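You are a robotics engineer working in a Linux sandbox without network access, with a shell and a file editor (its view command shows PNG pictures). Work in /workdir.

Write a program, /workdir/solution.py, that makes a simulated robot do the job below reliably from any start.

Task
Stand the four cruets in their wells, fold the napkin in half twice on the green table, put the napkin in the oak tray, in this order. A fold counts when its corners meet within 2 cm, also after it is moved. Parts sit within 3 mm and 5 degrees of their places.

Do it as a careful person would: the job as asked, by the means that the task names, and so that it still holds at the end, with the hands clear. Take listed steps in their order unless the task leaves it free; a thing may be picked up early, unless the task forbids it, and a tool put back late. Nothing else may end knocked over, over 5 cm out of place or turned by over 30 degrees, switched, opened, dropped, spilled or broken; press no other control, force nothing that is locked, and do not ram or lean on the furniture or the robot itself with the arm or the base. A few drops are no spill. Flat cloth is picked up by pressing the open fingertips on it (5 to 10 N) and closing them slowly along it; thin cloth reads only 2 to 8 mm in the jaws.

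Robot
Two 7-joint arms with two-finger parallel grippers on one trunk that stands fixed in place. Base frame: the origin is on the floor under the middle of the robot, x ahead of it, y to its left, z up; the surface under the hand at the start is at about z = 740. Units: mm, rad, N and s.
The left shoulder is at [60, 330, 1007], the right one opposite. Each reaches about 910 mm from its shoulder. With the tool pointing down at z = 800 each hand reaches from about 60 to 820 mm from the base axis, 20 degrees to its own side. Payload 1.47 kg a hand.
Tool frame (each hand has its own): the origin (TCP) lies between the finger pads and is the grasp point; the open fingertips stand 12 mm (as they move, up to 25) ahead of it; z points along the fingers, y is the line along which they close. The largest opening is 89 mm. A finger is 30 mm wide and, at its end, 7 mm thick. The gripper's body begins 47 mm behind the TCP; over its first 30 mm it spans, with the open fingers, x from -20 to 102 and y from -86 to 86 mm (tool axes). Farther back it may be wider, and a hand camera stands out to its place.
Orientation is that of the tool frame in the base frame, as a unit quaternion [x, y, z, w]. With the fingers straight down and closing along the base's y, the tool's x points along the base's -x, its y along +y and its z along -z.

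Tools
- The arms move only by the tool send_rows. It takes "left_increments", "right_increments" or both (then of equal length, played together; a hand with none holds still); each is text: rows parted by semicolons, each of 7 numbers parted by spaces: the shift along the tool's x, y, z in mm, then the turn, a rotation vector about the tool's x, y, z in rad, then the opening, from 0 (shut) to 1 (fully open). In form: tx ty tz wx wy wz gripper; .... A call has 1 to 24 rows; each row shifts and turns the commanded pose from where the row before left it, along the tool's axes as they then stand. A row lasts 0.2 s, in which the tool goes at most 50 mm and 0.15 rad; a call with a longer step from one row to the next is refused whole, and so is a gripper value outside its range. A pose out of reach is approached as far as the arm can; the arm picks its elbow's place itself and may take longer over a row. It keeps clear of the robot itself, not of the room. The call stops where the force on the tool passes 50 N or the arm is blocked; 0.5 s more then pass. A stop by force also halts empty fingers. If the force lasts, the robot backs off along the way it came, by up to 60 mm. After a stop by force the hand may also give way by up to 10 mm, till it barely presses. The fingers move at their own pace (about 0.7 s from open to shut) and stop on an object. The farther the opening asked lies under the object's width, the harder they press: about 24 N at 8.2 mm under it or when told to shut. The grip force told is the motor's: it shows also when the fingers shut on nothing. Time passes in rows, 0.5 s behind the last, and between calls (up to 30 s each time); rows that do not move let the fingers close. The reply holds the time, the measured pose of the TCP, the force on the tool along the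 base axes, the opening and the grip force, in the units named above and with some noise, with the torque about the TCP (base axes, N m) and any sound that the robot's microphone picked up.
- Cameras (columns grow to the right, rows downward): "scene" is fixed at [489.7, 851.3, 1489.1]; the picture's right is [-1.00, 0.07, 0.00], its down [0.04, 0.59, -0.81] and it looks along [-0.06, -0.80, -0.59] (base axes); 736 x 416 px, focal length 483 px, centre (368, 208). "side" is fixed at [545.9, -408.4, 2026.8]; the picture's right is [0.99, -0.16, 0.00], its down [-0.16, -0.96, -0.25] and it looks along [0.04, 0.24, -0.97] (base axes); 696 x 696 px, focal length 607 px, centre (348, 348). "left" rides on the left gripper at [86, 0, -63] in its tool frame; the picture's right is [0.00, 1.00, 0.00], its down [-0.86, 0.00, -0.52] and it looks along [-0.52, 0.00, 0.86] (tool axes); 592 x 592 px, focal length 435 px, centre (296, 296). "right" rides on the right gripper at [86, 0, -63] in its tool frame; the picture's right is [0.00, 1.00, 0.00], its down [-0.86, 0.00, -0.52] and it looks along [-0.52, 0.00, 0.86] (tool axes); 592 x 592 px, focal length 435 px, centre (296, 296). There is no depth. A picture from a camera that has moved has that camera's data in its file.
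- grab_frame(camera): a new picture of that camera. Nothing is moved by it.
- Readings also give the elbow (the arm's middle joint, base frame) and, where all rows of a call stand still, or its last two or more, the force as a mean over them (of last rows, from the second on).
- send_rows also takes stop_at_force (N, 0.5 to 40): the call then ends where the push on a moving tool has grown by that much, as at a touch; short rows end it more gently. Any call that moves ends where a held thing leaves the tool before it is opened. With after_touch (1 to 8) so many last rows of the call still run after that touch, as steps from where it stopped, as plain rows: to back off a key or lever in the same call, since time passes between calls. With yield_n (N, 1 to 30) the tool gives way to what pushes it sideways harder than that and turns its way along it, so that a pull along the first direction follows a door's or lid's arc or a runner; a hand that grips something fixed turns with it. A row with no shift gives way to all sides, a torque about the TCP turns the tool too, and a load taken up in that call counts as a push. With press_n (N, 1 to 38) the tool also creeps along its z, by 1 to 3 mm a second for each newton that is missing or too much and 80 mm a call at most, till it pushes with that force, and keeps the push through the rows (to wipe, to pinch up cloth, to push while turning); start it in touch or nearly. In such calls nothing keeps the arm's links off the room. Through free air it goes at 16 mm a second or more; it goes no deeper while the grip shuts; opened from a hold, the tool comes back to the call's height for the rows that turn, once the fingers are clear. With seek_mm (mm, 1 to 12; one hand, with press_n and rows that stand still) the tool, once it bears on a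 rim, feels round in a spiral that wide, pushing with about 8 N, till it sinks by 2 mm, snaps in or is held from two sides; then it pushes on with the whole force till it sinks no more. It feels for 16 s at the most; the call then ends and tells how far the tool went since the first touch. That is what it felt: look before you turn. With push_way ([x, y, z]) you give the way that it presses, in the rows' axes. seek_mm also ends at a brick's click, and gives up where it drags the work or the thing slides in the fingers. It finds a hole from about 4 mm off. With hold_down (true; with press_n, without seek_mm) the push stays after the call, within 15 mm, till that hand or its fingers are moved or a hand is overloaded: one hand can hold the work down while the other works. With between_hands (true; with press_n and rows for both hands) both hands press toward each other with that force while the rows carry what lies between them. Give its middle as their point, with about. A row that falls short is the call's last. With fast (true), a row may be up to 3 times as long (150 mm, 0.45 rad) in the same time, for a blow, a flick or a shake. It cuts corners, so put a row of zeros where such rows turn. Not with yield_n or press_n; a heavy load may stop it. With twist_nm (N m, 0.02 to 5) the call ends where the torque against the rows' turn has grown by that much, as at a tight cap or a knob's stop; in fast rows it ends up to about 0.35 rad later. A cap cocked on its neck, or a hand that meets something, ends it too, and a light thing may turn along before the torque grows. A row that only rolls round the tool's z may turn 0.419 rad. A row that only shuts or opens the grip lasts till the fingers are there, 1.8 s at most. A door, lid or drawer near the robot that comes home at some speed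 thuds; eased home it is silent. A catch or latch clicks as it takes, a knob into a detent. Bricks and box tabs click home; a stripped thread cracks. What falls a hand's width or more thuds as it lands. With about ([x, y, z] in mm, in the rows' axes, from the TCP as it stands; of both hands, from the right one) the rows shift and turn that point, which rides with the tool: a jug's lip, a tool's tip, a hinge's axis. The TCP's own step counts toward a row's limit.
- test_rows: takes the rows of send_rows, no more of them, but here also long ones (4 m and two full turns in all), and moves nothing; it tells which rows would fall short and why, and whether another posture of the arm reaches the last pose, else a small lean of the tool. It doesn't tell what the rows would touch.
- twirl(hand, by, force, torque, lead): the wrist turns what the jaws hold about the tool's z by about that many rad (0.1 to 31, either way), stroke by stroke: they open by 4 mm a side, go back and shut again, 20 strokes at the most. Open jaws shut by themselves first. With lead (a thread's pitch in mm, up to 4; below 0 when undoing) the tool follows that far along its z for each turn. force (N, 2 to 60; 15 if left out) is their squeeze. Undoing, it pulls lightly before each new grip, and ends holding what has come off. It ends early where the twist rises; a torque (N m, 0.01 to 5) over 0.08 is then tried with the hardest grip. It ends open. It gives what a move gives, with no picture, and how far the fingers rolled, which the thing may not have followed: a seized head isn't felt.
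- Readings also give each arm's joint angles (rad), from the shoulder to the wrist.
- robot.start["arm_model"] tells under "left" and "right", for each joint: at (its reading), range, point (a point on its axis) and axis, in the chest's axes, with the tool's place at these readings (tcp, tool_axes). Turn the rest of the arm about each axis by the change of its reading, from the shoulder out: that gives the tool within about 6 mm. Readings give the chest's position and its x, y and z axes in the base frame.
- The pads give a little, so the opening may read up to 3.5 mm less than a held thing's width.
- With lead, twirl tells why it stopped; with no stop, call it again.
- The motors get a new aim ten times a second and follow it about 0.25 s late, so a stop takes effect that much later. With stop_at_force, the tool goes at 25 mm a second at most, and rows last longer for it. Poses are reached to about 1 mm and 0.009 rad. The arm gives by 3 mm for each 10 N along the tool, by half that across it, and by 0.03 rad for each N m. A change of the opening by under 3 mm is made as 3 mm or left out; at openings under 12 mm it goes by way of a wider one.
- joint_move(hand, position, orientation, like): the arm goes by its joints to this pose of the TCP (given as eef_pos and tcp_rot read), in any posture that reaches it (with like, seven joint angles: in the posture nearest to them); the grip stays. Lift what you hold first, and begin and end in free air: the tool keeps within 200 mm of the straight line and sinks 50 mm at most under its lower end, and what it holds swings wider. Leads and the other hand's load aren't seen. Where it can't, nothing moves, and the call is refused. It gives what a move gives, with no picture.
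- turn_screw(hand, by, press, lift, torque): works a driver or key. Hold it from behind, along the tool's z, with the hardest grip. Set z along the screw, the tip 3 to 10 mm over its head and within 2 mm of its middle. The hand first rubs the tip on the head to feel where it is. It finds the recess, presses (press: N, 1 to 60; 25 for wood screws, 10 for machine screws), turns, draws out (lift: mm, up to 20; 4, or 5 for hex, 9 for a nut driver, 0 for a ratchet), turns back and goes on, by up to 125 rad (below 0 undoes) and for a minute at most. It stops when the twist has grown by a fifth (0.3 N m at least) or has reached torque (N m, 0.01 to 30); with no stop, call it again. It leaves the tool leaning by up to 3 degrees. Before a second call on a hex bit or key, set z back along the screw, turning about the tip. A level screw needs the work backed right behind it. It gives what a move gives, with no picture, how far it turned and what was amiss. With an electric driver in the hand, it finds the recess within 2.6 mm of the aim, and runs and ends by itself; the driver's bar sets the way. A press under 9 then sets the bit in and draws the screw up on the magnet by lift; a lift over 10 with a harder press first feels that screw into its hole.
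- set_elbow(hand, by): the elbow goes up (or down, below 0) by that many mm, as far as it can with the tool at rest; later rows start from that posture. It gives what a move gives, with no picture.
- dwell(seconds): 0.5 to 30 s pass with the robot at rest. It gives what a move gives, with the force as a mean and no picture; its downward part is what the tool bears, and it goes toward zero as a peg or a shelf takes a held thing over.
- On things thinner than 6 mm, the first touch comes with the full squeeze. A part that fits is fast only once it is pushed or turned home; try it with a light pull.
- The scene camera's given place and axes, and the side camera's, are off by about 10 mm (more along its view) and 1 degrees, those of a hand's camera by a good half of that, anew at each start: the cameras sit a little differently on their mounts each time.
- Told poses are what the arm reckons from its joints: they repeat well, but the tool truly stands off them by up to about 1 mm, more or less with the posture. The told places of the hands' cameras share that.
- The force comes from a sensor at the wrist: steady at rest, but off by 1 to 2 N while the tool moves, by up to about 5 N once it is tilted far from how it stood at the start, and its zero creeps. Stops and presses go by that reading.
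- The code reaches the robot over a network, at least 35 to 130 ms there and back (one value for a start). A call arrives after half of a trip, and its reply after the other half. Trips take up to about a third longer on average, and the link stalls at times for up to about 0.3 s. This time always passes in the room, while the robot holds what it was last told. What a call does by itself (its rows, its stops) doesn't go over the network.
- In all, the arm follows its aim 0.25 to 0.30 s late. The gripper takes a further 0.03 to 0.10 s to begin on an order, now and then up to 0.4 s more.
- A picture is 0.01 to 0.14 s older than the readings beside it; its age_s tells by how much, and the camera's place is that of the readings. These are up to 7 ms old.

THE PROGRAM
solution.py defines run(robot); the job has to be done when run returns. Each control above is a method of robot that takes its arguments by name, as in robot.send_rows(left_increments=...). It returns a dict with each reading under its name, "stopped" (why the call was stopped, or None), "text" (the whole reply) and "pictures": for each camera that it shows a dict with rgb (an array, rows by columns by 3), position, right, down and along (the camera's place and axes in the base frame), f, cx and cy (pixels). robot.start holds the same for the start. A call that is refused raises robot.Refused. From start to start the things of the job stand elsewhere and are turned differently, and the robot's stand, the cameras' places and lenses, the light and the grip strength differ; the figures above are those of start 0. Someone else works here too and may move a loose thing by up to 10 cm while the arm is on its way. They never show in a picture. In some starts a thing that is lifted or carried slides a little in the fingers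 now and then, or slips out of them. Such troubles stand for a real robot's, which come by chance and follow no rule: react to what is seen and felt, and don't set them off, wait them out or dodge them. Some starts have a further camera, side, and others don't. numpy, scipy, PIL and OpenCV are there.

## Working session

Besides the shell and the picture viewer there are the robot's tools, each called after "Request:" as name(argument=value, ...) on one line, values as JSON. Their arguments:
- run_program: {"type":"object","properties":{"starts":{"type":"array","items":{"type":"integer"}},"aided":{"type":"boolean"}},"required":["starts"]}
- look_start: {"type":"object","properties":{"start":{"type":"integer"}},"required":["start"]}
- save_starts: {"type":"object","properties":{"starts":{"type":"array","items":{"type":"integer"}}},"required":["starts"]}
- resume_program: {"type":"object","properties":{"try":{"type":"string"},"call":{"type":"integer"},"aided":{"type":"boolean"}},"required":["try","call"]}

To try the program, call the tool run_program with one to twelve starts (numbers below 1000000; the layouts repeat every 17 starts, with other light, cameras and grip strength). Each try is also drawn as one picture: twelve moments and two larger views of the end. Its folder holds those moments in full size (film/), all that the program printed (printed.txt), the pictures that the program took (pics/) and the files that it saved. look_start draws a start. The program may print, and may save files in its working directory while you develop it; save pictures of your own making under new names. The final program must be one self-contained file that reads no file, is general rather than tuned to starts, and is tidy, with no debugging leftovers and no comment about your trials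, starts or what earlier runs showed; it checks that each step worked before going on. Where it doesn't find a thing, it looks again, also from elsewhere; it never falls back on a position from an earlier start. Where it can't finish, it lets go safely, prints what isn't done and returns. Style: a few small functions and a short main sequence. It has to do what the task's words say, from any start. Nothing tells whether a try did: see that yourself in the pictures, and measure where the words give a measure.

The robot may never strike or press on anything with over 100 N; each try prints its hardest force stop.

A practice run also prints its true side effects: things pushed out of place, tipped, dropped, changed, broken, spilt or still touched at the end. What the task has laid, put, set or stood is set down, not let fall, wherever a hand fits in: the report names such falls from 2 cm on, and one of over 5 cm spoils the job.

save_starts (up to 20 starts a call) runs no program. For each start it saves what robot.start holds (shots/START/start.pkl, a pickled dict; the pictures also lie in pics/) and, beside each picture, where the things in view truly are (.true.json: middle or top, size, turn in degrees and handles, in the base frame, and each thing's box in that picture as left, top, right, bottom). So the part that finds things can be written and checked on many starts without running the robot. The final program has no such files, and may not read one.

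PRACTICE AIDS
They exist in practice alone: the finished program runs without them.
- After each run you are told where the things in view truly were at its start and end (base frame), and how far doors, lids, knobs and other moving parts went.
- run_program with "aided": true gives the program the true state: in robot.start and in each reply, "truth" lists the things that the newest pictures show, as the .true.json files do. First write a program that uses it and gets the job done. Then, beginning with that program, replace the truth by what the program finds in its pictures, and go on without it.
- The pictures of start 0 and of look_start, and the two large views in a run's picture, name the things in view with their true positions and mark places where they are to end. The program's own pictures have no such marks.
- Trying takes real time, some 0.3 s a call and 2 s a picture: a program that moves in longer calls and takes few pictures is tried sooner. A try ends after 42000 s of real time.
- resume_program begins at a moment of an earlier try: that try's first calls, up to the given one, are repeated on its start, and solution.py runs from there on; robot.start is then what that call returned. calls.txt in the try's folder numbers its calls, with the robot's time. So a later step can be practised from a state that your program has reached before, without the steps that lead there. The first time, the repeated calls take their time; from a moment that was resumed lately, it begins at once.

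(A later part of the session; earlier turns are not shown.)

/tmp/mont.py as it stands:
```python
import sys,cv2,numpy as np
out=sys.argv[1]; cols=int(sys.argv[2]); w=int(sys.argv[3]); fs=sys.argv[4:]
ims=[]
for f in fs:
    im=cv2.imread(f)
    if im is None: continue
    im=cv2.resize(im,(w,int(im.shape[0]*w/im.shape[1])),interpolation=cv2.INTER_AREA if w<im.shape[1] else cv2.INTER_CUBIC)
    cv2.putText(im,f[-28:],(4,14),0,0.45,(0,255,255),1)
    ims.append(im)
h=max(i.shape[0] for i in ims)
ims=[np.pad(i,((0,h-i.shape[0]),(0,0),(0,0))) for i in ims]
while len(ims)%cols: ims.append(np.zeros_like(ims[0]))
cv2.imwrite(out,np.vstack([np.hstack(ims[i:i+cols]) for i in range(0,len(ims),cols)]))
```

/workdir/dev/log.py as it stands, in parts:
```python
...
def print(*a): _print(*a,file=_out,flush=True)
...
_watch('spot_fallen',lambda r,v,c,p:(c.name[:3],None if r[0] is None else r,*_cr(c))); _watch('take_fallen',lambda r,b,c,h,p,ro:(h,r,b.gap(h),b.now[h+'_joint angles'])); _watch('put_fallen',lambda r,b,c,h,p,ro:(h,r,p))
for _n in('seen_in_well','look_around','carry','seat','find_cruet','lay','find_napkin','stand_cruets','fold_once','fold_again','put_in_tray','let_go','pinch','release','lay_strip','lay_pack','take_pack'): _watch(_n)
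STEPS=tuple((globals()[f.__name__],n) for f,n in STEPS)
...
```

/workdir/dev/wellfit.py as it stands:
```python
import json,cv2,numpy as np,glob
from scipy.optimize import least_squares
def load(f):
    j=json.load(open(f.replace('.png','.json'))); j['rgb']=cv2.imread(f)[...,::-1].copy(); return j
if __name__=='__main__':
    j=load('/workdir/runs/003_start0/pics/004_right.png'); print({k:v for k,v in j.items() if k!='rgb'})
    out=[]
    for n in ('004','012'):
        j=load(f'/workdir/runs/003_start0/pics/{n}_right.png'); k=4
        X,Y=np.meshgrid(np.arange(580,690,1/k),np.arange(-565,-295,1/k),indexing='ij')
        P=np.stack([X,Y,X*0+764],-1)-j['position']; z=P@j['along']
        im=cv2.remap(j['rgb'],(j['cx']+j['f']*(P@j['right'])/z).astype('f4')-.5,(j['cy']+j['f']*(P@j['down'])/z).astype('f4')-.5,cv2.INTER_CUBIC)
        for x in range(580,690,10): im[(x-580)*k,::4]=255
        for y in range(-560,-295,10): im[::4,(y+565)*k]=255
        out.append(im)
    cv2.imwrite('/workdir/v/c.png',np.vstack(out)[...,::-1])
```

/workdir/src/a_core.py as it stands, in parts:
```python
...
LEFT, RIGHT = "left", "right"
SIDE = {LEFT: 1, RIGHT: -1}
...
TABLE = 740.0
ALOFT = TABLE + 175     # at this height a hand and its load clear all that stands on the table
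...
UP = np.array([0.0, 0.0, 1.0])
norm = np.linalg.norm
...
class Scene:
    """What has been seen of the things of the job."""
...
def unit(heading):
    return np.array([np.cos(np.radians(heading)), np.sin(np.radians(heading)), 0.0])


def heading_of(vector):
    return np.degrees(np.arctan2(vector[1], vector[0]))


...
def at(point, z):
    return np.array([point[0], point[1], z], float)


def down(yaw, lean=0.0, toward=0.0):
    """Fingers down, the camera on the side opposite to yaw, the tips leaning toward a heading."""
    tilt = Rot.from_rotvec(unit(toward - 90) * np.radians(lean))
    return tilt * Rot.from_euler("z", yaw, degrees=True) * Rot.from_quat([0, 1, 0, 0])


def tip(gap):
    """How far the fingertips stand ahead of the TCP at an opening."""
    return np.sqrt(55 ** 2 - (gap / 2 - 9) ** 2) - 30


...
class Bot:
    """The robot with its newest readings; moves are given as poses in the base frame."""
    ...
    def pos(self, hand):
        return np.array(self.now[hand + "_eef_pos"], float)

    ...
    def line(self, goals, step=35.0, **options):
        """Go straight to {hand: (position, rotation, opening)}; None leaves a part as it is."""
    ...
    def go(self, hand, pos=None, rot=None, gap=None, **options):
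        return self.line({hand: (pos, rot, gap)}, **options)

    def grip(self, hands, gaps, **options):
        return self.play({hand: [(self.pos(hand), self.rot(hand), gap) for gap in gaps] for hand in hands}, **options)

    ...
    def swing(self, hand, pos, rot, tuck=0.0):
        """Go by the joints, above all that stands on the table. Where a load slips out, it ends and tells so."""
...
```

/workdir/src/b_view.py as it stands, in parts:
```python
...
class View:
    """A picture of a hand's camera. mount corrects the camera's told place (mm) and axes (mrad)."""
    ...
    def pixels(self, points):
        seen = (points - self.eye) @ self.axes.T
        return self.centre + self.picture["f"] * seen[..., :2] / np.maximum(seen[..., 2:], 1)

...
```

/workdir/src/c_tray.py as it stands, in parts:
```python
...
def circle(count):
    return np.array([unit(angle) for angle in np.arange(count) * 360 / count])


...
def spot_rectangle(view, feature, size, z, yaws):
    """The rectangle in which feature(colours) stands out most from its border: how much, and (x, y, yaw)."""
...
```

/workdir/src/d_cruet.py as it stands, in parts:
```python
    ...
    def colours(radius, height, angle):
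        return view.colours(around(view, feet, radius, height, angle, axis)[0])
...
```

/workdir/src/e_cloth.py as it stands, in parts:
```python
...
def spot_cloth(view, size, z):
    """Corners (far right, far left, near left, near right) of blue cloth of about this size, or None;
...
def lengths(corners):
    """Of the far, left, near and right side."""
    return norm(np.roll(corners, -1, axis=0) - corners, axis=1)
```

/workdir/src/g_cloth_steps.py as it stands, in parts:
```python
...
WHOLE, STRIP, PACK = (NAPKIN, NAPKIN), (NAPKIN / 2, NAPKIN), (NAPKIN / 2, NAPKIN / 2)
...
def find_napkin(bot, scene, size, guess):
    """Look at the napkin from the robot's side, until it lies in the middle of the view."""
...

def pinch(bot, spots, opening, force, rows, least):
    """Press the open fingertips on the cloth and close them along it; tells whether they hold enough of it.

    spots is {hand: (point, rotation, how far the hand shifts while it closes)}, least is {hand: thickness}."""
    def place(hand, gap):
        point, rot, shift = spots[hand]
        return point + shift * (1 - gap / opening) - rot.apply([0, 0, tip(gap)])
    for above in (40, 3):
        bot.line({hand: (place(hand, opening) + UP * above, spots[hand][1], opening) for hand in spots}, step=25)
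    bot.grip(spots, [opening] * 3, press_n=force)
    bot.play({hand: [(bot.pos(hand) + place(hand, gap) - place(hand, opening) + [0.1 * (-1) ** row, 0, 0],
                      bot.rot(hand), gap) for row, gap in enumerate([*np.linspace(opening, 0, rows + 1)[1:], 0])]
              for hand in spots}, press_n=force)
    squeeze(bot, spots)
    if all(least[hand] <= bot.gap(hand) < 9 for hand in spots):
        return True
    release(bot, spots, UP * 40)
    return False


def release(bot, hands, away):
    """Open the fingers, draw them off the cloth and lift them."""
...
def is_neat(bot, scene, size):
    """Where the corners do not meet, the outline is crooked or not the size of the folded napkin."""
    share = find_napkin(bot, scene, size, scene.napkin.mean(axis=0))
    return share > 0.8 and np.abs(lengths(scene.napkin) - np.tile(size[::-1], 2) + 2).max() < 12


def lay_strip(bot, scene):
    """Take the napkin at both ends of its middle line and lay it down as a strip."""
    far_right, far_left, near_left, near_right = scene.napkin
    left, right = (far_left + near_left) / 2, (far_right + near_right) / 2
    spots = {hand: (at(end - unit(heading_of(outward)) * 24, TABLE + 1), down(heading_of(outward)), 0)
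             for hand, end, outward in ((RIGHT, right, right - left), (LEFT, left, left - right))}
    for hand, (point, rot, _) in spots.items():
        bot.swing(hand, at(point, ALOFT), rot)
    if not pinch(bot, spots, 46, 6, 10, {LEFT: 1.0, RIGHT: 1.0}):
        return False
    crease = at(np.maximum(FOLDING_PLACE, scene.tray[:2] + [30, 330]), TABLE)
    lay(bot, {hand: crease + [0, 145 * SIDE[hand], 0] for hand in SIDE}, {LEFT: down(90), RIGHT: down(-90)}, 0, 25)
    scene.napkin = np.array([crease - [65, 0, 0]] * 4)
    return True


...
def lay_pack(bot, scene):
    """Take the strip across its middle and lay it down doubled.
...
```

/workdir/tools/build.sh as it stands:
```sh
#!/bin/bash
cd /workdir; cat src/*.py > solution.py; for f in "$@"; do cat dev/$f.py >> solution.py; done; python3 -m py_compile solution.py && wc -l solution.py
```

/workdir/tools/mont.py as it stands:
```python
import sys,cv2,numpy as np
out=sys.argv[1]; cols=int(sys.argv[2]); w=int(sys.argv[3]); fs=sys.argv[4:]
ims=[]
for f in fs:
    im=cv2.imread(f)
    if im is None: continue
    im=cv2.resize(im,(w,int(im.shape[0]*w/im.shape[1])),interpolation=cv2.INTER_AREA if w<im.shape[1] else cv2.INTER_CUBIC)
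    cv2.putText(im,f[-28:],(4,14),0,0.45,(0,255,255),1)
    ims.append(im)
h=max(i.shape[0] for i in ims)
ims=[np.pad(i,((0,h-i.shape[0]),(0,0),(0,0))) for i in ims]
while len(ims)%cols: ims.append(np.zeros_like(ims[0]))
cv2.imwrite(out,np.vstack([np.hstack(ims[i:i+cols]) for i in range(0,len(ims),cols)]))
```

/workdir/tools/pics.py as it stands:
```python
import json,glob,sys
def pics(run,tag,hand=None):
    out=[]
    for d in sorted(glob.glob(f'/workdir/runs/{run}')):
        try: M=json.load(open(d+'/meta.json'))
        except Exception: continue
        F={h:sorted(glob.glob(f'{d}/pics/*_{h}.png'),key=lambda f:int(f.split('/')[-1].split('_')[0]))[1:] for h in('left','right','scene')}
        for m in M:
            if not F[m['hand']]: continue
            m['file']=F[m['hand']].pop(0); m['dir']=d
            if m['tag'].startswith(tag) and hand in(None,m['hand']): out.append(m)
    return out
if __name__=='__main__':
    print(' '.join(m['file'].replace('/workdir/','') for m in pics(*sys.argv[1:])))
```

View /tmp/m1.png

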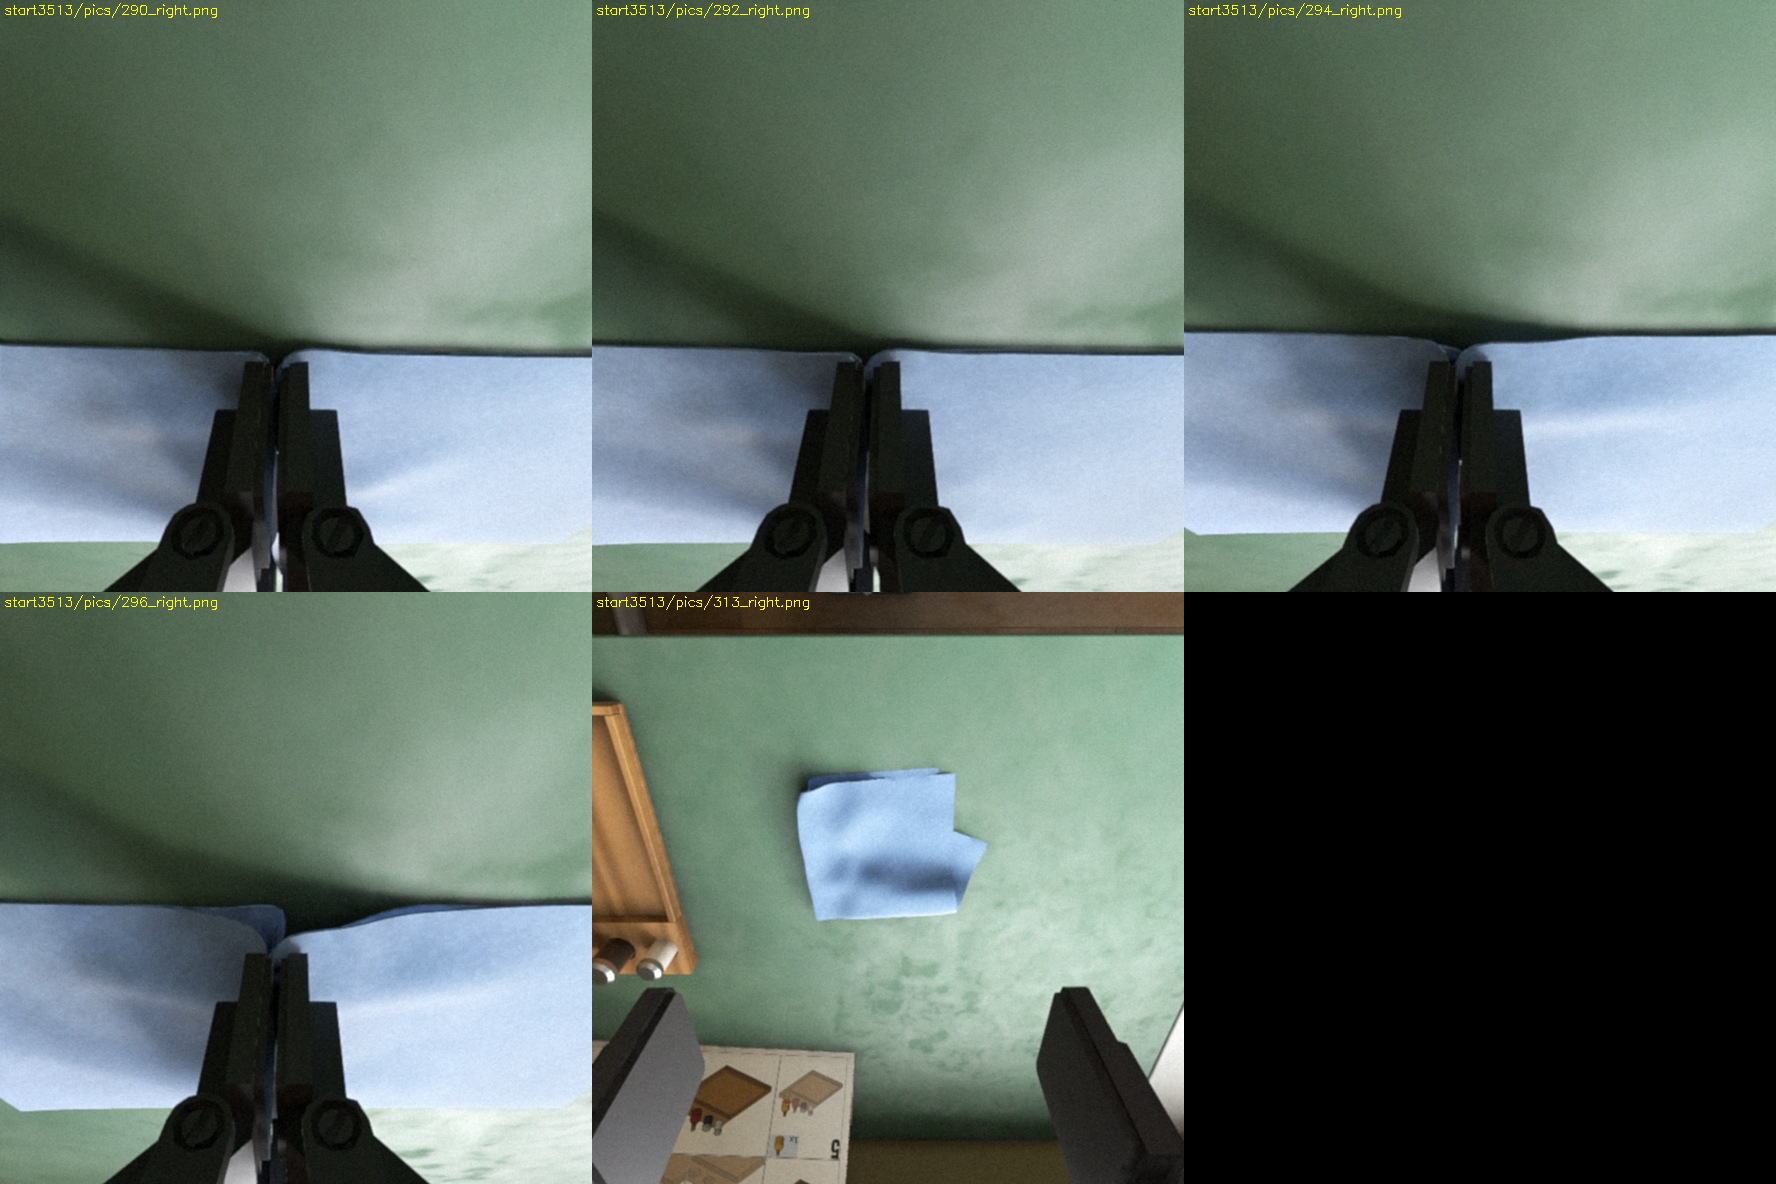

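```bash
cd /workdir; python3 - <<'E'
p='src/g_cloth_steps.py'; s=open(p).read()
s=s.replace('''def pinch(bot, spots, opening, force, rows, least):''','''def bear_on(bot, spots, opening, force):
    """Come down until the fingertips press on the cloth, at {hand: (point, rotation, ...)}."""
    for above in (40, 3):
        bot.line({hand: (point - rot.apply([0, 0, tip(opening)]) + UP * above, rot, opening)
                  for hand, (point, rot, *_) in spots.items()}, step=25)
    bot.grip(spots, [opening] * 3, press_n=force)


def pinch(bot, spots, opening, force, rows, least):''')
s=s.replace('''    for above in (40, 3):
        bot.line({hand: (place(hand, opening) + UP * above, spots[hand][1], opening) for hand in spots}, step=25)
    bot.grip(spots, [opening] * 3, press_n=force)
''','''    bear_on(bot, spots, opening, force)
''')
s=s.replace('''def lay_strip(bot, scene):
    """Take the napkin at both ends of its middle line and lay it down as a strip."""
    far_right, far_left, near_left, near_right = scene.napkin
    left, right = (far_left + near_left) / 2, (far_right + near_right) / 2
    spots = {hand: (at(end - unit(heading_of(outward)) * 24, TABLE + 1), down(heading_of(outward)), 0)
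             for hand, end, outward in ((RIGHT, right, right - left), (LEFT, left, left - right))}
    for hand, (point, rot, _) in spots.items():
        bot.swing(hand, at(point, ALOFT), rot)
''','''def span(bot, right, left, inside):
    """Bring the hands over the two ends of a line across the napkin; gives their spots on it."""
    spots = {hand: (at(end - unit(heading_of(outward)) * inside, TABLE + 1), down(heading_of(outward)), 0)
             for hand, end, outward in ((RIGHT, right, right - left), (LEFT, left, left - right))}
    for hand, (point, rot, _) in spots.items():
        bot.swing(hand, at(point, ALOFT), rot)
    return spots


def smooth(bot, scene, size):
    """Bear on both ends of the shorter diagonal and stroke outward, by as much as it is too short."""
    right, left = min(scene.napkin[[0, 2]], scene.napkin[[3, 1]], key=lambda ends: norm(ends[1] - ends[0]))
    stroke = unit(heading_of(left - right)) * np.clip(norm(size) + 4 - norm(left - right), 8, 50) / 2
    bear_on(bot, span(bot, right, left, 55), 24, 5)
    bot.line({hand: (bot.pos(hand) + stroke * SIDE[hand], None, None) for hand in SIDE}, step=3, press_n=5)
    release(bot, SIDE, UP * 40)


def lay_strip(bot, scene):
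    """Take the napkin at both ends of its middle line and lay it down as a strip."""
    far_right, far_left, near_left, near_right = scene.napkin
    spots = span(bot, (far_right + near_right) / 2, (far_left + near_left) / 2, 24)
''')
open(p,'w').write(s)
E
sed -i "s/'lay_strip','lay_pack'/'smooth','bear_on','lay_strip','lay_pack'/" dev/log.py
cat > dev/e23.py <<'E'


def _run(robot):
    bot,scene=Bot(robot),Scene(); _B[0]=bot
    bot.asked={h:0 for h in SIDE}
    release(bot,SIDE,UP*40)
    bot.go(LEFT, bot.pos(LEFT) + [0, 350, 30])
    find_napkin(bot,scene,STRIP,np.array([505,10,TABLE]))
    for _ in range(2):
        smooth(bot,scene,STRIP); is_neat(bot,scene,STRIP)
    if lay_pack(bot,scene): is_neat(bot,scene,PACK)
    else: is_neat(bot,scene,STRIP)
E
tools/build.sh log e23
```

```text
1247 solution.py
```

Request:
resume_program(try="runs/034_start3513", call=249, aided=true)

```text
start 3513: the program ran to its end; ended at 470 s after 71 calls; force stops 0; side effects: none; picture: runs/037_start3513/film.png
truly, at the start (base frame, mm): salt shaker middle [424.0, 228.0, 771.0], turned 151.0 degrees; pepper shaker middle [724.0, 218.0, 773.0], turned 13.0 degrees; vinegar cruet middle [520.0, 232.0, 785.0], turned 95.0 degrees; oil cruet middle [713.0, 292.0, 785.0], turned -131.0 degrees; napkin middle [518.0, 11.0, 741.0], its own corners [[707.0, -134.0, 741.0], [661.0, 200.0, 741.0], [329.0, 154.0, 741.0], [371.0, -174.0, 741.0]], 100% lying open; green table top [695.0, -33.0, 740.0], turned 90.0 degrees; oak tray top [474.0, -330.0, 748.0], turned 90.0 degrees; oak tray middle [510.0, -330.0, 752.0], turned -90.0 degrees
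truly, at the end (base frame, mm): salt shaker middle [629.0, -234.0, 779.0], turned -155.0 degrees; pepper shaker middle [629.0, -289.0, 781.0], turned 0.0 degrees; vinegar cruet middle [629.0, -349.0, 793.0], turned 79.0 degrees; oil cruet middle [628.0, -417.0, 793.0], turned -149.0 degrees; napkin middle [502.0, 38.0, 742.0], its own corners [[427.0, 120.0, 741.0], [417.0, 120.0, 743.0], [415.0, 118.0, 743.0], [427.0, 114.0, 741.0]], 27% lying open; green table top [695.0, -33.0, 740.0], turned 90.0 degrees; oak tray top [474.0, -330.0, 748.0], turned 90.0 degrees
```

```bash
cd /workdir; cut -c1-200 runs/037_start3513/log.txt; grep -E "smooth|bear_on|release" runs/037_start3513/all.txt | grep send_rows | sed -E 's/ el \[[^]]*\] q \[[^]]*\]//g' | head -16| cut -c1-200; P=runs/037_start3513/pics; python3 tools/mont.py /tmp/m1.png 4 480 $(ls $P/*.png | tail -4)
```

```text
11 t362 spot_cloth [[590, -156], [592, 163], [426, 163], [421, -153]] [320. 166. 316. 169.] 0.95 TRUE pairs 1 2 all 317 top 759 [[419, -147], [422, 170], [420, 170], [418, -146]]
27 t387 spot_cloth [[583, -164], [599, 173], [437, 176], [415, -160]] [337. 162. 337. 168.] 0.93 TRUE pairs 2 1 all 336 top 744 [[415, -155], [428, 181], [427, 181], [414, -153]]
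27 t387 is_neat True
44 t412 spot_cloth [[587, -167], [592, 167], [436, 180], [420, -155]] [334. 156. 336. 167.] 0.82 TRUE pairs 1 1 all 336 top 745 [[417, -150], [429, 186], [428, 186], [417, -149]]
44 t412 is_neat True
56 t442 squeeze ('l', 2.8, 22.8) ('r', 4.9, 15.2)
71 t470 spot_cloth [[590, -54], [597, 115], [418, 114], [428, -56]] [169. 180. 170. 162.] 0.94 TRUE pairs 6 3 all 13 top 755 [[427, 120], [417, 120], [415, 118], [427, 114]]
71 t470 is_neat True
END real 934 t 469.7 TRUE pairs 6 3 all 13 top 755 [[427, 120], [417, 120], [415, 118], [427, 114]]
1 346.4 ['release'] send_rows l [574.3, 6.7, 767.0] F [1.2, -1.3, 10.5] gap 24.8 0.0 r [437.2, 11.2, 768.9] F [0.0, 0.5, 10.9] gap 21.3 0.4
2 347.9 ['release'] send_rows l [572.7, 9.1, 798.7] F [-0.1, -0.6, -0.3] gap 24.5 0.0 r [435.3, 8.4, 801.8] F [-0.3, 0.1, 0.1] gap 24.1 0.2
3 349.4 ['release'] send_rows l [573.6, 9.2, 915.4] F [0.0, -0.8, -0.1] gap 88.9 0.1 r [436.0, 8.3, 915.5] F [0.1, 0.4, 0.4] gap 88.5 0.1
16 372.3 ['bear_on'] send_rows l [564.9, 113.2, 805.7] F [-0.1, -0.6, 0.0] gap 24.1 0.1 r [446.5, -104.2, 806.3] F [0.0, 0.0, 0.3] gap 23.4 0.1
17 373.2 ['bear_on'] send_rows l [565.9, 115.2, 768.7] F [0.2, -0.6, 0.0] gap 24.1 0.0 r [447.7, -104.1, 769.5] F [-0.3, 0.0, 1.0] gap 23.4 0.2
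18 374.4 ['bear_on'] send_rows l [567.6, 114.5, 766.4] F [-1.4, 0.0, 6.5] gap 24.5 0.8 r [447.8, -104.0, 767.4] F [-0.9, -0.3, 4.1] gap 23.4 0.1
19 376.0 ['smooth'] send_rows l [573.3, 124.1, 766.7] F [-0.9, -1.6, 5.7] gap 24.1 0.4 r [442.4, -113.7, 767.3] F [0.2, 0.9, 4.3] gap 23.4 0.3
20 376.8 ['release'] send_rows l [572.0, 126.1, 766.5] F [0.1, -1.6, 1.9] gap 24.1 0.0 r [441.4, -115.2, 767.8] F [-0.2, -0.1, 1.1] gap 23.4 0.0
21 377.9 ['release'] send_rows l [572.0, 126.3, 805.9] F [0.3, -0.8, -0.3] gap 24.1 0.0 r [441.5, -114.7, 807.4] F [-0.2, 0.1, 0.7] gap 23.4 0.1
22 379.3 ['release'] send_rows l [571.4, 126.0, 914.9] F [0.3, -0.6, -0.5] gap 88.9 0.1 r [441.8, -114.7, 915.5] F [-0.2, -0.1, 0.8] gap 88.9 0.1
33 397.2 ['bear_on'] send_rows l [459.5, 125.6, 805.6] F [0.4, -0.7, 0.2] gap 24.8 0.1 r [561.1, -113.3, 805.4] F [-0.2, 0.3, 1.0] gap 23.4 0.0
34 399.0 ['bear_on'] send_rows l [458.8, 124.7, 769.1] F [0.0, -0.3, 0.1] gap 24.5 0.2 r [561.4, -112.6, 769.1] F [-0.3, -0.3, 0.6] gap 23.4 0.1
35 400.1 ['bear_on'] send_rows l [459.9, 124.0, 766.7] F [-1.3, 0.5, 5.9] gap 24.8 0.4 r [562.5, -112.3, 767.1] F [-1.6, -0.5, 4.9] gap 24.1 0.2
36 401.4 ['smooth'] send_rows l [457.6, 129.8, 766.9] F [0.3, -2.3, 5.1] gap 24.8 0.4 r [565.3, -118.3, 767.1] F [-0.4, 1.2, 4.1] gap 24.1 0.0
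37 402.2 ['release'] send_rows l [456.3, 131.0, 767.0] F [0.5, -1.0, 1.1] gap 24.5 0.0 r [565.0, -119.2, 767.2] F [-0.3, 0.2, 1.2] gap 23.4 0.0
38 403.2 ['release'] send_rows l [455.6, 131.0, 806.8] F [0.2, -0.5, -0.1] gap 24.5 0.0 r [564.1, -120.2, 807.1] F [-0.1, -0.1, 0.1] gap 23.4 0.0
```

View /tmp/m1.png

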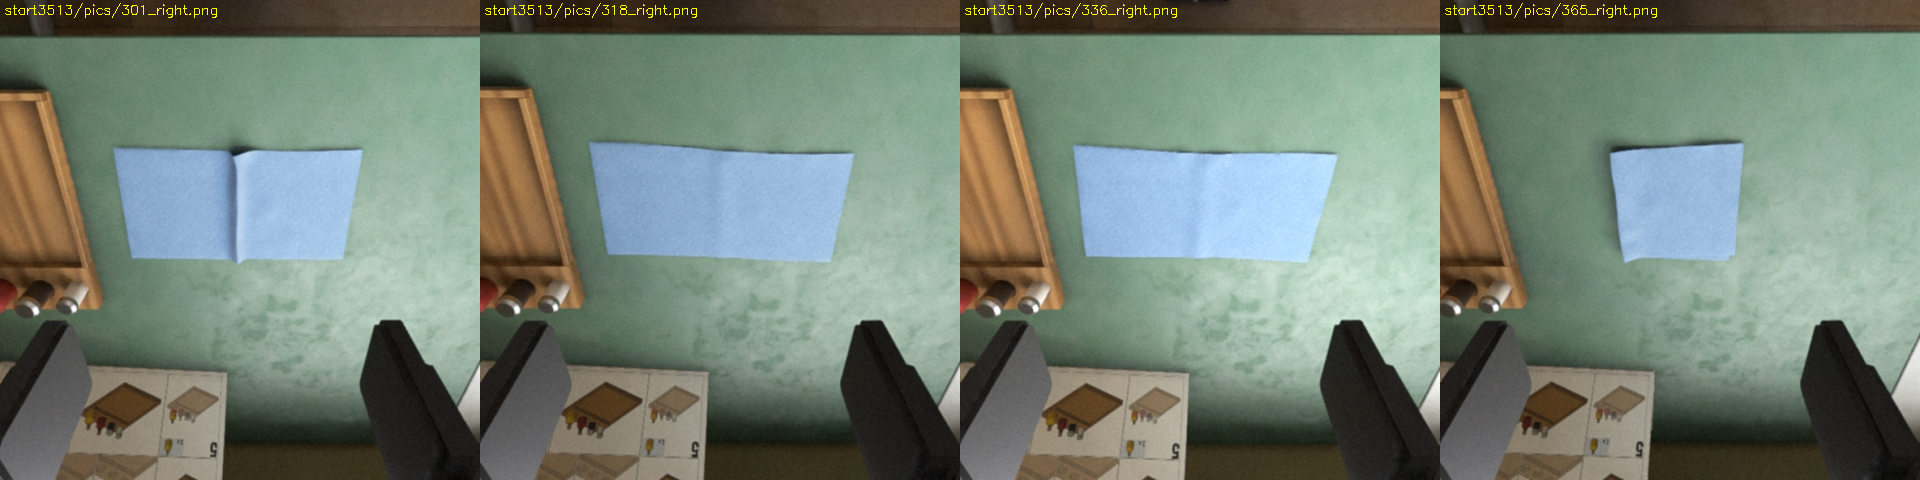

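```bash
cd /workdir; python3 - <<'E'
import glob,re,numpy as np
W=[];S=[]
for r in ['019','025','030','031','033']:
  for d in sorted(glob.glob('/workdir/runs/%s_*'%r)):
    try: L=[l for l in open(d+'/log.txt') if 'spot_cloth [[' in l]
    except Exception: continue
    seen=set()
    for l in L:
        m=re.search(r"spot_cloth (\[\[.*?\]\]) \[(.*?)\] ([0-9.]+)",l); c=np.array(eval(m.group(1)),float); ln=np.array(m.group(2).split(),float)
        k='W' if ln.min()>250 else 'S' if ln.max()>250 else 'P'
        if k in seen or k=='P': continue
        seen.add(k)
        dg=[np.linalg.norm(c[0]-c[2]),np.linalg.norm(c[1]-c[3])]
        t=re.search(r"TRUE pairs (\d+) (\d+)",l)
        (W if k=='W' else S).append((r+':'+d[-4:],int(ln[::2].min()),int(ln[1::2].min()),int(ln.max()),int(min(dg)),float(m.group(3)),t and (int(t.group(1)),int(t.group(2))) if k=='S' else ''))
print('W',' '.join('%s %d/%d/%d d%d %.2f%s;'%w for w in sorted(W,key=lambda w:w[5])))
print('S',' '.join('%s %d/%d/%d d%d %.2f%s;'%w for w in sorted(S,key=lambda w:w[5])))
E
cat dev/t_nap.py | head -30; cat dev/base.py | head -30
```

```text
W 033:3457 329/338/349 d472 0.75; 030:3410 328/335/346 d471 0.79; 019:3183 327/338/340 d470 0.82; 031:3421 323/338/339 d467 0.84; 030:3404 326/338/341 d471 0.86; 031:3423 325/338/340 d470 0.86; 031:3438 324/338/341 d470 0.86; 033:3460 327/333/339 d470 0.86; 019:3191 328/337/341 d472 0.88; 019:3195 330/338/341 d471 0.88; 025:3304 326/337/341 d469 0.88; 025:3313 327/337/340 d471 0.88; 030:3405 326/337/340 d468 0.88; 030:3406 325/336/340 d467 0.88; 030:3408 327/339/340 d470 0.88; 030:3409 327/335/340 d470 0.88; 030:3411 324/336/339 d467 0.88; 031:3443 327/335/339 d470 0.88; 033:3426 328/334/340 d470 0.88; 033:3433 315/338/341 d462 0.88; 033:3455 325/338/340 d467 0.88; 033:3459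 327/337/340 d470 0.88; 033:3465 326/337/340 d469 0.88; 019:3179 326/337/340 d468 0.89; 019:3188 329/334/340 d470 0.89; 019:3192 326/337/340 d469 0.89; 019:3193 331/335/340 d471 0.89; 025:3303 327/337/340 d470 0.89; 031:3419 326/336/340 d468 0.89; 031:3426 329/334/340 d469 0.89; 031:3433 317/338/340 d464 0.89; 033:3436 326/336/340 d468 0.89; 033:3453 324/335/339 d466 0.89; 033:3462 326/338/340 d469 0.89; 019:3181 327/336/340 d470 0.90; 025:3298 325/336/340 d468 0.90; 025:3299 328/338/341 d471 0.90; 025:3301 327/335/339 d469 0.90; 025:3310 325/337/340 d470 0.90; 025:3312 326/337/340 d469 0.90; 030:3402 324/336/340 d468 0.90; 030:3403 325/336/339 d467 0.90; 030:3407 326/337/340 d469 0.90; 031:3425 326/338/340 d470 0.90; 031:3436 328/337/341 d469 0.90; 019:3180 326/337/339 d470 0.91; 019:3190 330/336/341 d471 0.91; 025:3300 331/335/340 d471 0.91; 025:3305 326/336/340 d469 0.91; 030:3400 327/337/340 d469 0.91; 030:3401 324/336/339 d467 0.91; 031:3431 326/338/340 d470 0.91; 025:3308 328/337/340 d470 0.92; 031:3442 327/336/341 d469 0.92; 025:3306 328/336/341 d470 0.93; 031:3428 327/338/340 d470 0.93;
S 031:3433 325/151/337 d347 0.36(100, 168); 030:3408 340/162/363 d390 0.71(21, 47); 033:3436 325/176/352 d378 0.72(19, 11); 030:3410 333/174/356 d379 0.73(15, 55); 033:3460 339/167/367 d375 0.75(57, 28); 025:3300 337/173/340 d377 0.77(23, 72); 030:3401 341/166/354 d380 0.77(38, 10); 030:3407 332/181/341 d378 0.78(36, 37); 031:3419 339/160/358 d388 0.78(21, 45); 033:3433 326/167/357 d377 0.78(23, 13); 033:3462 331/170/351 d378 0.79(19, 10); 033:3459 325/167/350 d373 0.80(16, 9); 033:3465 326/167/340 d368 0.80(2, 4); 030:3409 333/174/336 d374 0.82(40, 106); 031:3443 339/168/355 d385 0.82(18, 41); 030:3400 336/169/355 d382 0.83(38, 17); 033:3455 329/166/340 d374 0.83(2, 6); 030:3411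 338/163/358 d384 0.85(37, 21); 031:3428 338/166/355 d381 0.86(38, 18); 031:3436 337/165/356 d385 0.88(38, 17); 031:3423 335/164/354 d385 0.89(37, 18); 033:3453 334/170/342 d375 0.89(11, 4); 033:3457 326/167/340 d373 0.89(1, 2); 025:3304 338/168/338 d375 0.91(1, 2); 033:3426 336/166/339 d375 0.92(4, 1); 019:3179 337/167/338 d376 0.93(3, 2); 025:3301 336/166/339 d375 0.93(2, 3); 025:3310 337/168/337 d376 0.93(1, 3); 030:3405 337/190/339 d385 0.93(35, 37); 031:3442 335/185/339 d383 0.93(34, 36); 019:3183 338/167/339 d377 0.94(1, 3); 019:3192 338/168/338 d377 0.94(1, 3); 019:3193 338/168/338 d376 0.94(3, 2); 025:3299 337/167/339 d376 0.94(2, 3); 025:3306 338/168/338 d376 0.94(1, 2); 030:3404 337/168/339 d376 0.94(3, 3); 031:3425 337/186/340 d382 0.94(35, 38); 025:3298 337/167/337 d375 0.95(1, 3); 025:3308 337/167/338 d375 0.95(3, 4); 025:3305 338/166/339 d376 0.96(1, 1); 030:3403 338/167/339 d376 0.96(3, 2); 030:3406 336/188/337 d385 0.96(40, 42); 031:3431 338/187/339 d384 0.96(35, 38); 019:3180 337/166/338 d374 0.97(2, 2); 019:3188 338/167/338 d377 0.97(3, 1); 019:3195 338/166/338 d376 0.97(2, 1); 025:3312 337/166/339 d377 0.97(2, 2); 025:3313 337/167/339 d376 0.97(2, 2); 019:3181 338/167/339 d375 0.98(2, 2); 019:3190 338/167/338 d376 0.98(1, 2); 030:3402 338/166/339 d375 0.98(1, 2); 019:3191 338/166/339 d376 0.99(2, 2); 025:3303 337/167/338 d375 0.99(2, 2); 031:3438 339/167/339 d376 0.99(3, 3); 031:3421 338/183/339 d383 1.00(34, 33); 031:3426 338/183/339 d383 1.00(34, 33);
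exec(open('/workdir/dev/base.py').read())
for m in pics('012_*','napkin'):
    t0=time.time(); c,s=spot_cloth(V(m),WHOLE,TABLE+2); t=np.array(tru(m,'napkin')['own_corners'])
    print(m['dir'][-4:],(c-t)[:,:2].round().astype(int).tolist(),'%.2f %.1fs'%(s,time.time()-t0))
for d in sorted(glob.glob('/workdir/runs/012_*')):
    run=d.split('/')[-1]; v=V(pics(run,'tray')[1]); t=spot_tray(v,0.0)
    print(run[-4:],[int(stands_in(v,c,well_of(t,c),9)) for c in CRUETS],[[int(stands_in(V(pics(run,'placed '+c.name)[0]),c,well_of(t,c),tol)) for c in CRUETS] for tol in (3,6)])
import sys,glob,pickle,time,os; sys.path[:0]=['/workdir/tools','/workdir/dev']
exec(''.join(open(f).read() for f in sorted(glob.glob('/workdir/src/*.py'))))
from pics import pics
from wellfit import load
np.set_printoptions(precision=2,suppress=True,linewidth=200)
def V(m,mount=None):
    j=load(m['file']); j['position']=np.array(j['position'])
    if mount is None: mount=CAL.get(m['dir'].split('/')[-1]+('L' if m['hand']=='left' and m['tag']!='cruets' else '' if m['hand']=='right' else 'x'),np.zeros(6)).copy()
    return View(j,mount)
CAL=pickle.load(open('/workdir/v/mounts.pkl','rb')) if os.path.exists('/workdir/v/mounts.pkl') else {}
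def tru(m,name,key='centre'):
    t=[t for t in m['truth'] if t['name']==name and key in t]; return t[0] if t else None
def VM(m): return V(m,np.array(m['mount'])) if 'mount' in m else V(m)
def tfoot(m,c):
    t=tru(m,c.name); return None if t is None else np.array(t['centre'])-UP*(c.height+(0 if c.shaker else .5))/2
def held_pairs():
    out=[]
    for d in sorted(glob.glob('/workdir/runs/01[2-9]_*')):
        M=pics(d.split('/')[-1],'','right')
        for c in CRUETS:
            h=None
            for m in M:
                if abs(m['gap']-2*c.radius)>2 or not tru(m,c.name): continue
                if (m['tag'].startswith('held') or 'take' in m['tag']) and m['pos'][2]<800: h=m
                if h and (m['tag'].startswith('above') or 'insert' in m['tag']) and 880<m['pos'][2]<930 and tru(m,c.name)['tilt']<5: out.append((c,h,m)); h=None
    return out
```

```bash
cd /workdir; cat > /tmp/t.py <<'E'
exec(open('/workdir/dev/base.py').read())
import re
def show(f,size):
    j=load(f); j['position']=np.array(j['position']); c,s=spot_cloth(View(j,np.zeros(6)),size,TABLE+2)
    print(f[-26:],c[:,:2].round().astype(int).tolist(),lengths(c).round(),round(norm(c[0]-c[2])),round(norm(c[1]-c[3])),'%.2f'%s)
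for n in (329,349): show(f'/workdir/runs/034_start3505/pics/{n}_right.png',WHOLE)
for n in (275,299,324): show(f'/workdir/runs/034_start3513/pics/{n}_right.png',STRIP)
for d in sorted(glob.glob('/workdir/runs/033_*')):
    L=[l for l in open(d+'/log.txt') if 'spot_cloth [[' in l]
    m=re.search(r"spot_cloth (\[\[.*?\]\]) \[(.*?)\] ([0-9.]+)",L[1]); c=np.array(eval(m.group(1)),float)
    print(d[-4:],m.group(2),round(norm(c[0]-c[2])),round(norm(c[1]-c[3])),m.group(3))
E
python3 /tmp/t.py; grep -n "def spot_rectangle" -A24 src/*.py | cut -d- -f3-
```

```text
art3505/pics/329_right.png [[680, -162], [632, 163], [297, 112], [343, -215]] [328. 340. 330. 341.] 472 476 0.62
art3505/pics/349_right.png [[666, -171], [659, 141], [327, 121], [331, -216]] [312. 333. 337. 337.] 447 485 0.37
art3513/pics/275_right.png [[590, -162], [591, 174], [424, 174], [422, -164]] [336. 167. 337. 169.] 374 378 0.93
art3513/pics/299_right.png [[590, -156], [592, 163], [426, 164], [422, -153]] [320. 166. 317. 169.] 360 359 0.94
art3513/pics/324_right.png [[590, -214], [590, 147], [424, 146], [420, -214]] [361. 166. 360. 169.] 397 399 0.81
3426 332. 334. 339. 395. 474 514 0.84
3433 319. 344. 332. 319. 474 454 0.57
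3436 329. 318. 336. 323. 463 461 0.84
3453 330. 345. 333. 317. 459 477 0.64
3455 325. 322. 336. 322. 463 459 0.75
3457 331. 319. 335. 325. 463 464 0.84
3459 332. 314. 334. 323. 460 461 0.88
3460 332. 339. 334. 338. 472 477 0.62
3462 332. 322. 336. 320. 465 461 0.88
3465 331. 318. 335. 323. 463 462 0.85
src/c_tray.py:43:def spot_rectangle(view, feature, size, z, yaws):
    """The rectangle in which feature(colours) stands out most from its border: how much, and (x, y, yaw)."""
    points, patch = grid(at(view.cast(view.centre, z), z), 450, 5.0), grid(np.zeros(3), 280, 5.0)
    values, best = np.nan_to_num(feature(view.colours(points))), (-np.inf,)
    for yaw in yaws:
        out = np.maximum(abs(patch @ unit(yaw)) - size[0] / 2, abs(patch @ unit(yaw + 90)) - size[1] / 2)
        inner, border = out < 0, (out > 5) & (out < 35)
        score = cv2.filter2D(values, -1, inner / inner.sum() - border / border.sum(), borderType=cv2.BORDER_CONSTANT)
        best = max(best, (score.max(), *points.reshape(-1, 3)[score.argmax()][:2], yaw))
    return best[0], np.array(best[1:])


def tray_outline(view, tray):
    """The tray's edges against the table: the foot of the sides that face the camera, the top of the others."""
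    parts = []
    for side in range(4):
        out, along = unit(tray[2] + 90 * side), unit(tray[2] + 90 * side + 90)
        middle = at(tray, RIM) + out * TRAY_SIZE[side % 2] / 2
        middle[2] = TABLE if (view.eye - middle) @ out > 0 else RIM
        points = middle + np.outer(np.linspace(-0.45, 0.45, 30) * TRAY_SIZE[1 - side % 2], along)
        parts.append((points, np.tile(out, (30, 1))))
    return np.concatenate(parts, axis=1)


def spot_tray(view, yaw=None):
```

```bash
cd /workdir; grep -n "^def circle" -A4 src/*.py | cut -d- -f3-; grep -n "^def grid" -A5 src/*.py | cut -d- -f3-; cat tools/pics.py; cat > dev/t_rim.py <<'E'
exec(open('/workdir/dev/base.py').read())
import json
def cloth_rim(view, middle, yaw, size):
    """Where the blue ends along rays from the middle of the cloth: one point a degree, beginning at yaw."""
    ways = circle(360)
    outermost = 25 + 1 / np.abs(2 * ways[:, :2] / size).max(axis=1)
    ways = Rot.from_euler("z", yaw, degrees=True).apply(ways)
    rays = middle + (ways * outermost[:, None])[:, None] * np.linspace(0, 1, 250)[:, None]
    blue = view.colours(rays) @ [0, -1, 1]
    blue -= (np.nanmedian(blue[:, :100]) + np.nanmedian(blue[:, -15:])) / 2
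    return rays[np.arange(360), np.nancumsum(blue, axis=1).argmax(axis=1)]
def blue_of(view):
    return lambda colours: np.clip(1.3 * colours[..., 2] - colours[..., 1] - 0.3 * np.median(view.image[..., 2]), -0.4, 0.3)
fs=[(f'/workdir/runs/034_start3505/pics/{n}_right.png',WHOLE) for n in (329,349)]+[(f'/workdir/runs/034_start3513/pics/{n}_right.png',STRIP) for n in (299,324,349)]
for d in sorted(glob.glob('/workdir/runs/033_*')):
    M=[m for m in pics(d.split('/')[-1],'','right') if 'find_napkin' in m['tag']]
    fs.append((M[1]['file'],WHOLE))
ims=[]
for f,size in fs:
    j=load(f); j['position']=np.array(j['position']); v=View(j,np.zeros(6))
    score,(*mid,yaw)=spot_rectangle(v,blue_of(v),size,TABLE+2,np.arange(-45,45,3))
    rim=cloth_rim(v,at(mid,TABLE+2),yaw,size)
    cs=np.array([rim[np.argmax(rim@unit(yaw+t))] for t in (-45,45,135,225)])
    im=cv2.imread(f)
    for p in v.pixels(rim): cv2.circle(im,tuple(int(x) for x in p.round()),1,(0,0,255),-1)
    for p in v.pixels(cs): cv2.circle(im,tuple(int(x) for x in p.round()),5,(0,255,255),1)
    print(f[-24:],lengths(cs).round(),'diag',round(norm(cs[0]-cs[2])),round(norm(cs[1]-cs[3])),'mid',round(norm(rim[0]-rim[180])),round(norm(rim[90]-rim[270])))
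    ims.append(cv2.resize(im[:440],(384,285),interpolation=cv2.INTER_AREA))
cv2.imwrite('/tmp/m1.png',np.vstack([np.hstack(ims[i:i+5]) for i in range(0,15,5)]))
E
python3 dev/t_rim.py
```

```text
src/c_tray.py:9:def circle(count):
    return np.array([unit(angle) for angle in np.arange(count) * 360 / count])


def on_tray(tray, ahead, left, z):
src/c_tray.py:3:def grid(centre, half, step):
    """Points of a level square around a point, as rows (along x) by columns (along y)."""
    steps = np.arange(-half, half + step / 2, step)
    return centre + np.stack(np.broadcast_arrays(steps[:, None], steps, 0.0), axis=-1)


import json,glob,sys
def pics(run,tag,hand=None):
    out=[]
    for d in sorted(glob.glob(f'/workdir/runs/{run}')):
        try: M=json.load(open(d+'/meta.json'))
        except Exception: continue
        F={h:sorted(glob.glob(f'{d}/pics/*_{h}.png'),key=lambda f:int(f.split('/')[-1].split('_')[0]))[1:] for h in('left','right','scene')}
        for m in M:
            if not F[m['hand']]: continue
            m['file']=F[m['hand']].pop(0); m['dir']=d
            if m['tag'].startswith(tag) and hand in(None,m['hand']): out.append(m)
    return out
if __name__=='__main__':
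    print(' '.join(m['file'].replace('/workdir/','') for m in pics(*sys.argv[1:])))
t3505/pics/329_right.png [333. 292. 338. 340.] diag 456 465 mid 340 298
t3505/pics/349_right.png [333. 275. 334. 319.] diag 444 448 mid 327 314
t3513/pics/299_right.png [316. 164. 315. 168.] diag 357 356 mid 169 318
t3513/pics/324_right.png [287. 165. 283. 166.] diag 331 328 mid 167 287
t3513/pics/349_right.png [295. 166. 287. 167.] diag 336 335 mid 170 294
t3426/pics/052_right.png [333. 317. 328. 317.] diag 458 459 mid 323 333
t3433/pics/050_right.png [340. 327. 339. 318.] diag 467 470 mid 336 334
t3436/pics/052_right.png [335. 313. 334. 316.] diag 461 457 mid 322 338
t3453/pics/057_right.png [302. 311. 329. 315.] diag 455 433 mid 320 256
t3455/pics/056_right.png [337. 316. 335. 317.] diag 464 459 mid 327 336
t3457/pics/054_right.png [333. 317. 328. 317.] diag 455 461 mid 324 333
t3459/pics/058_right.png [341. 323. 336. 325.] diag 469 468 mid 328 348
t3460/pics/055_right.png [341. 320. 338. 319.] diag 467 465 mid 327 342
t3462/pics/055_right.png [343. 329. 340. 325.] diag 473 473 mid 333 348
t3465/pics/056_right.png [331. 316. 334. 316.] diag 458 459 mid 323 334
```

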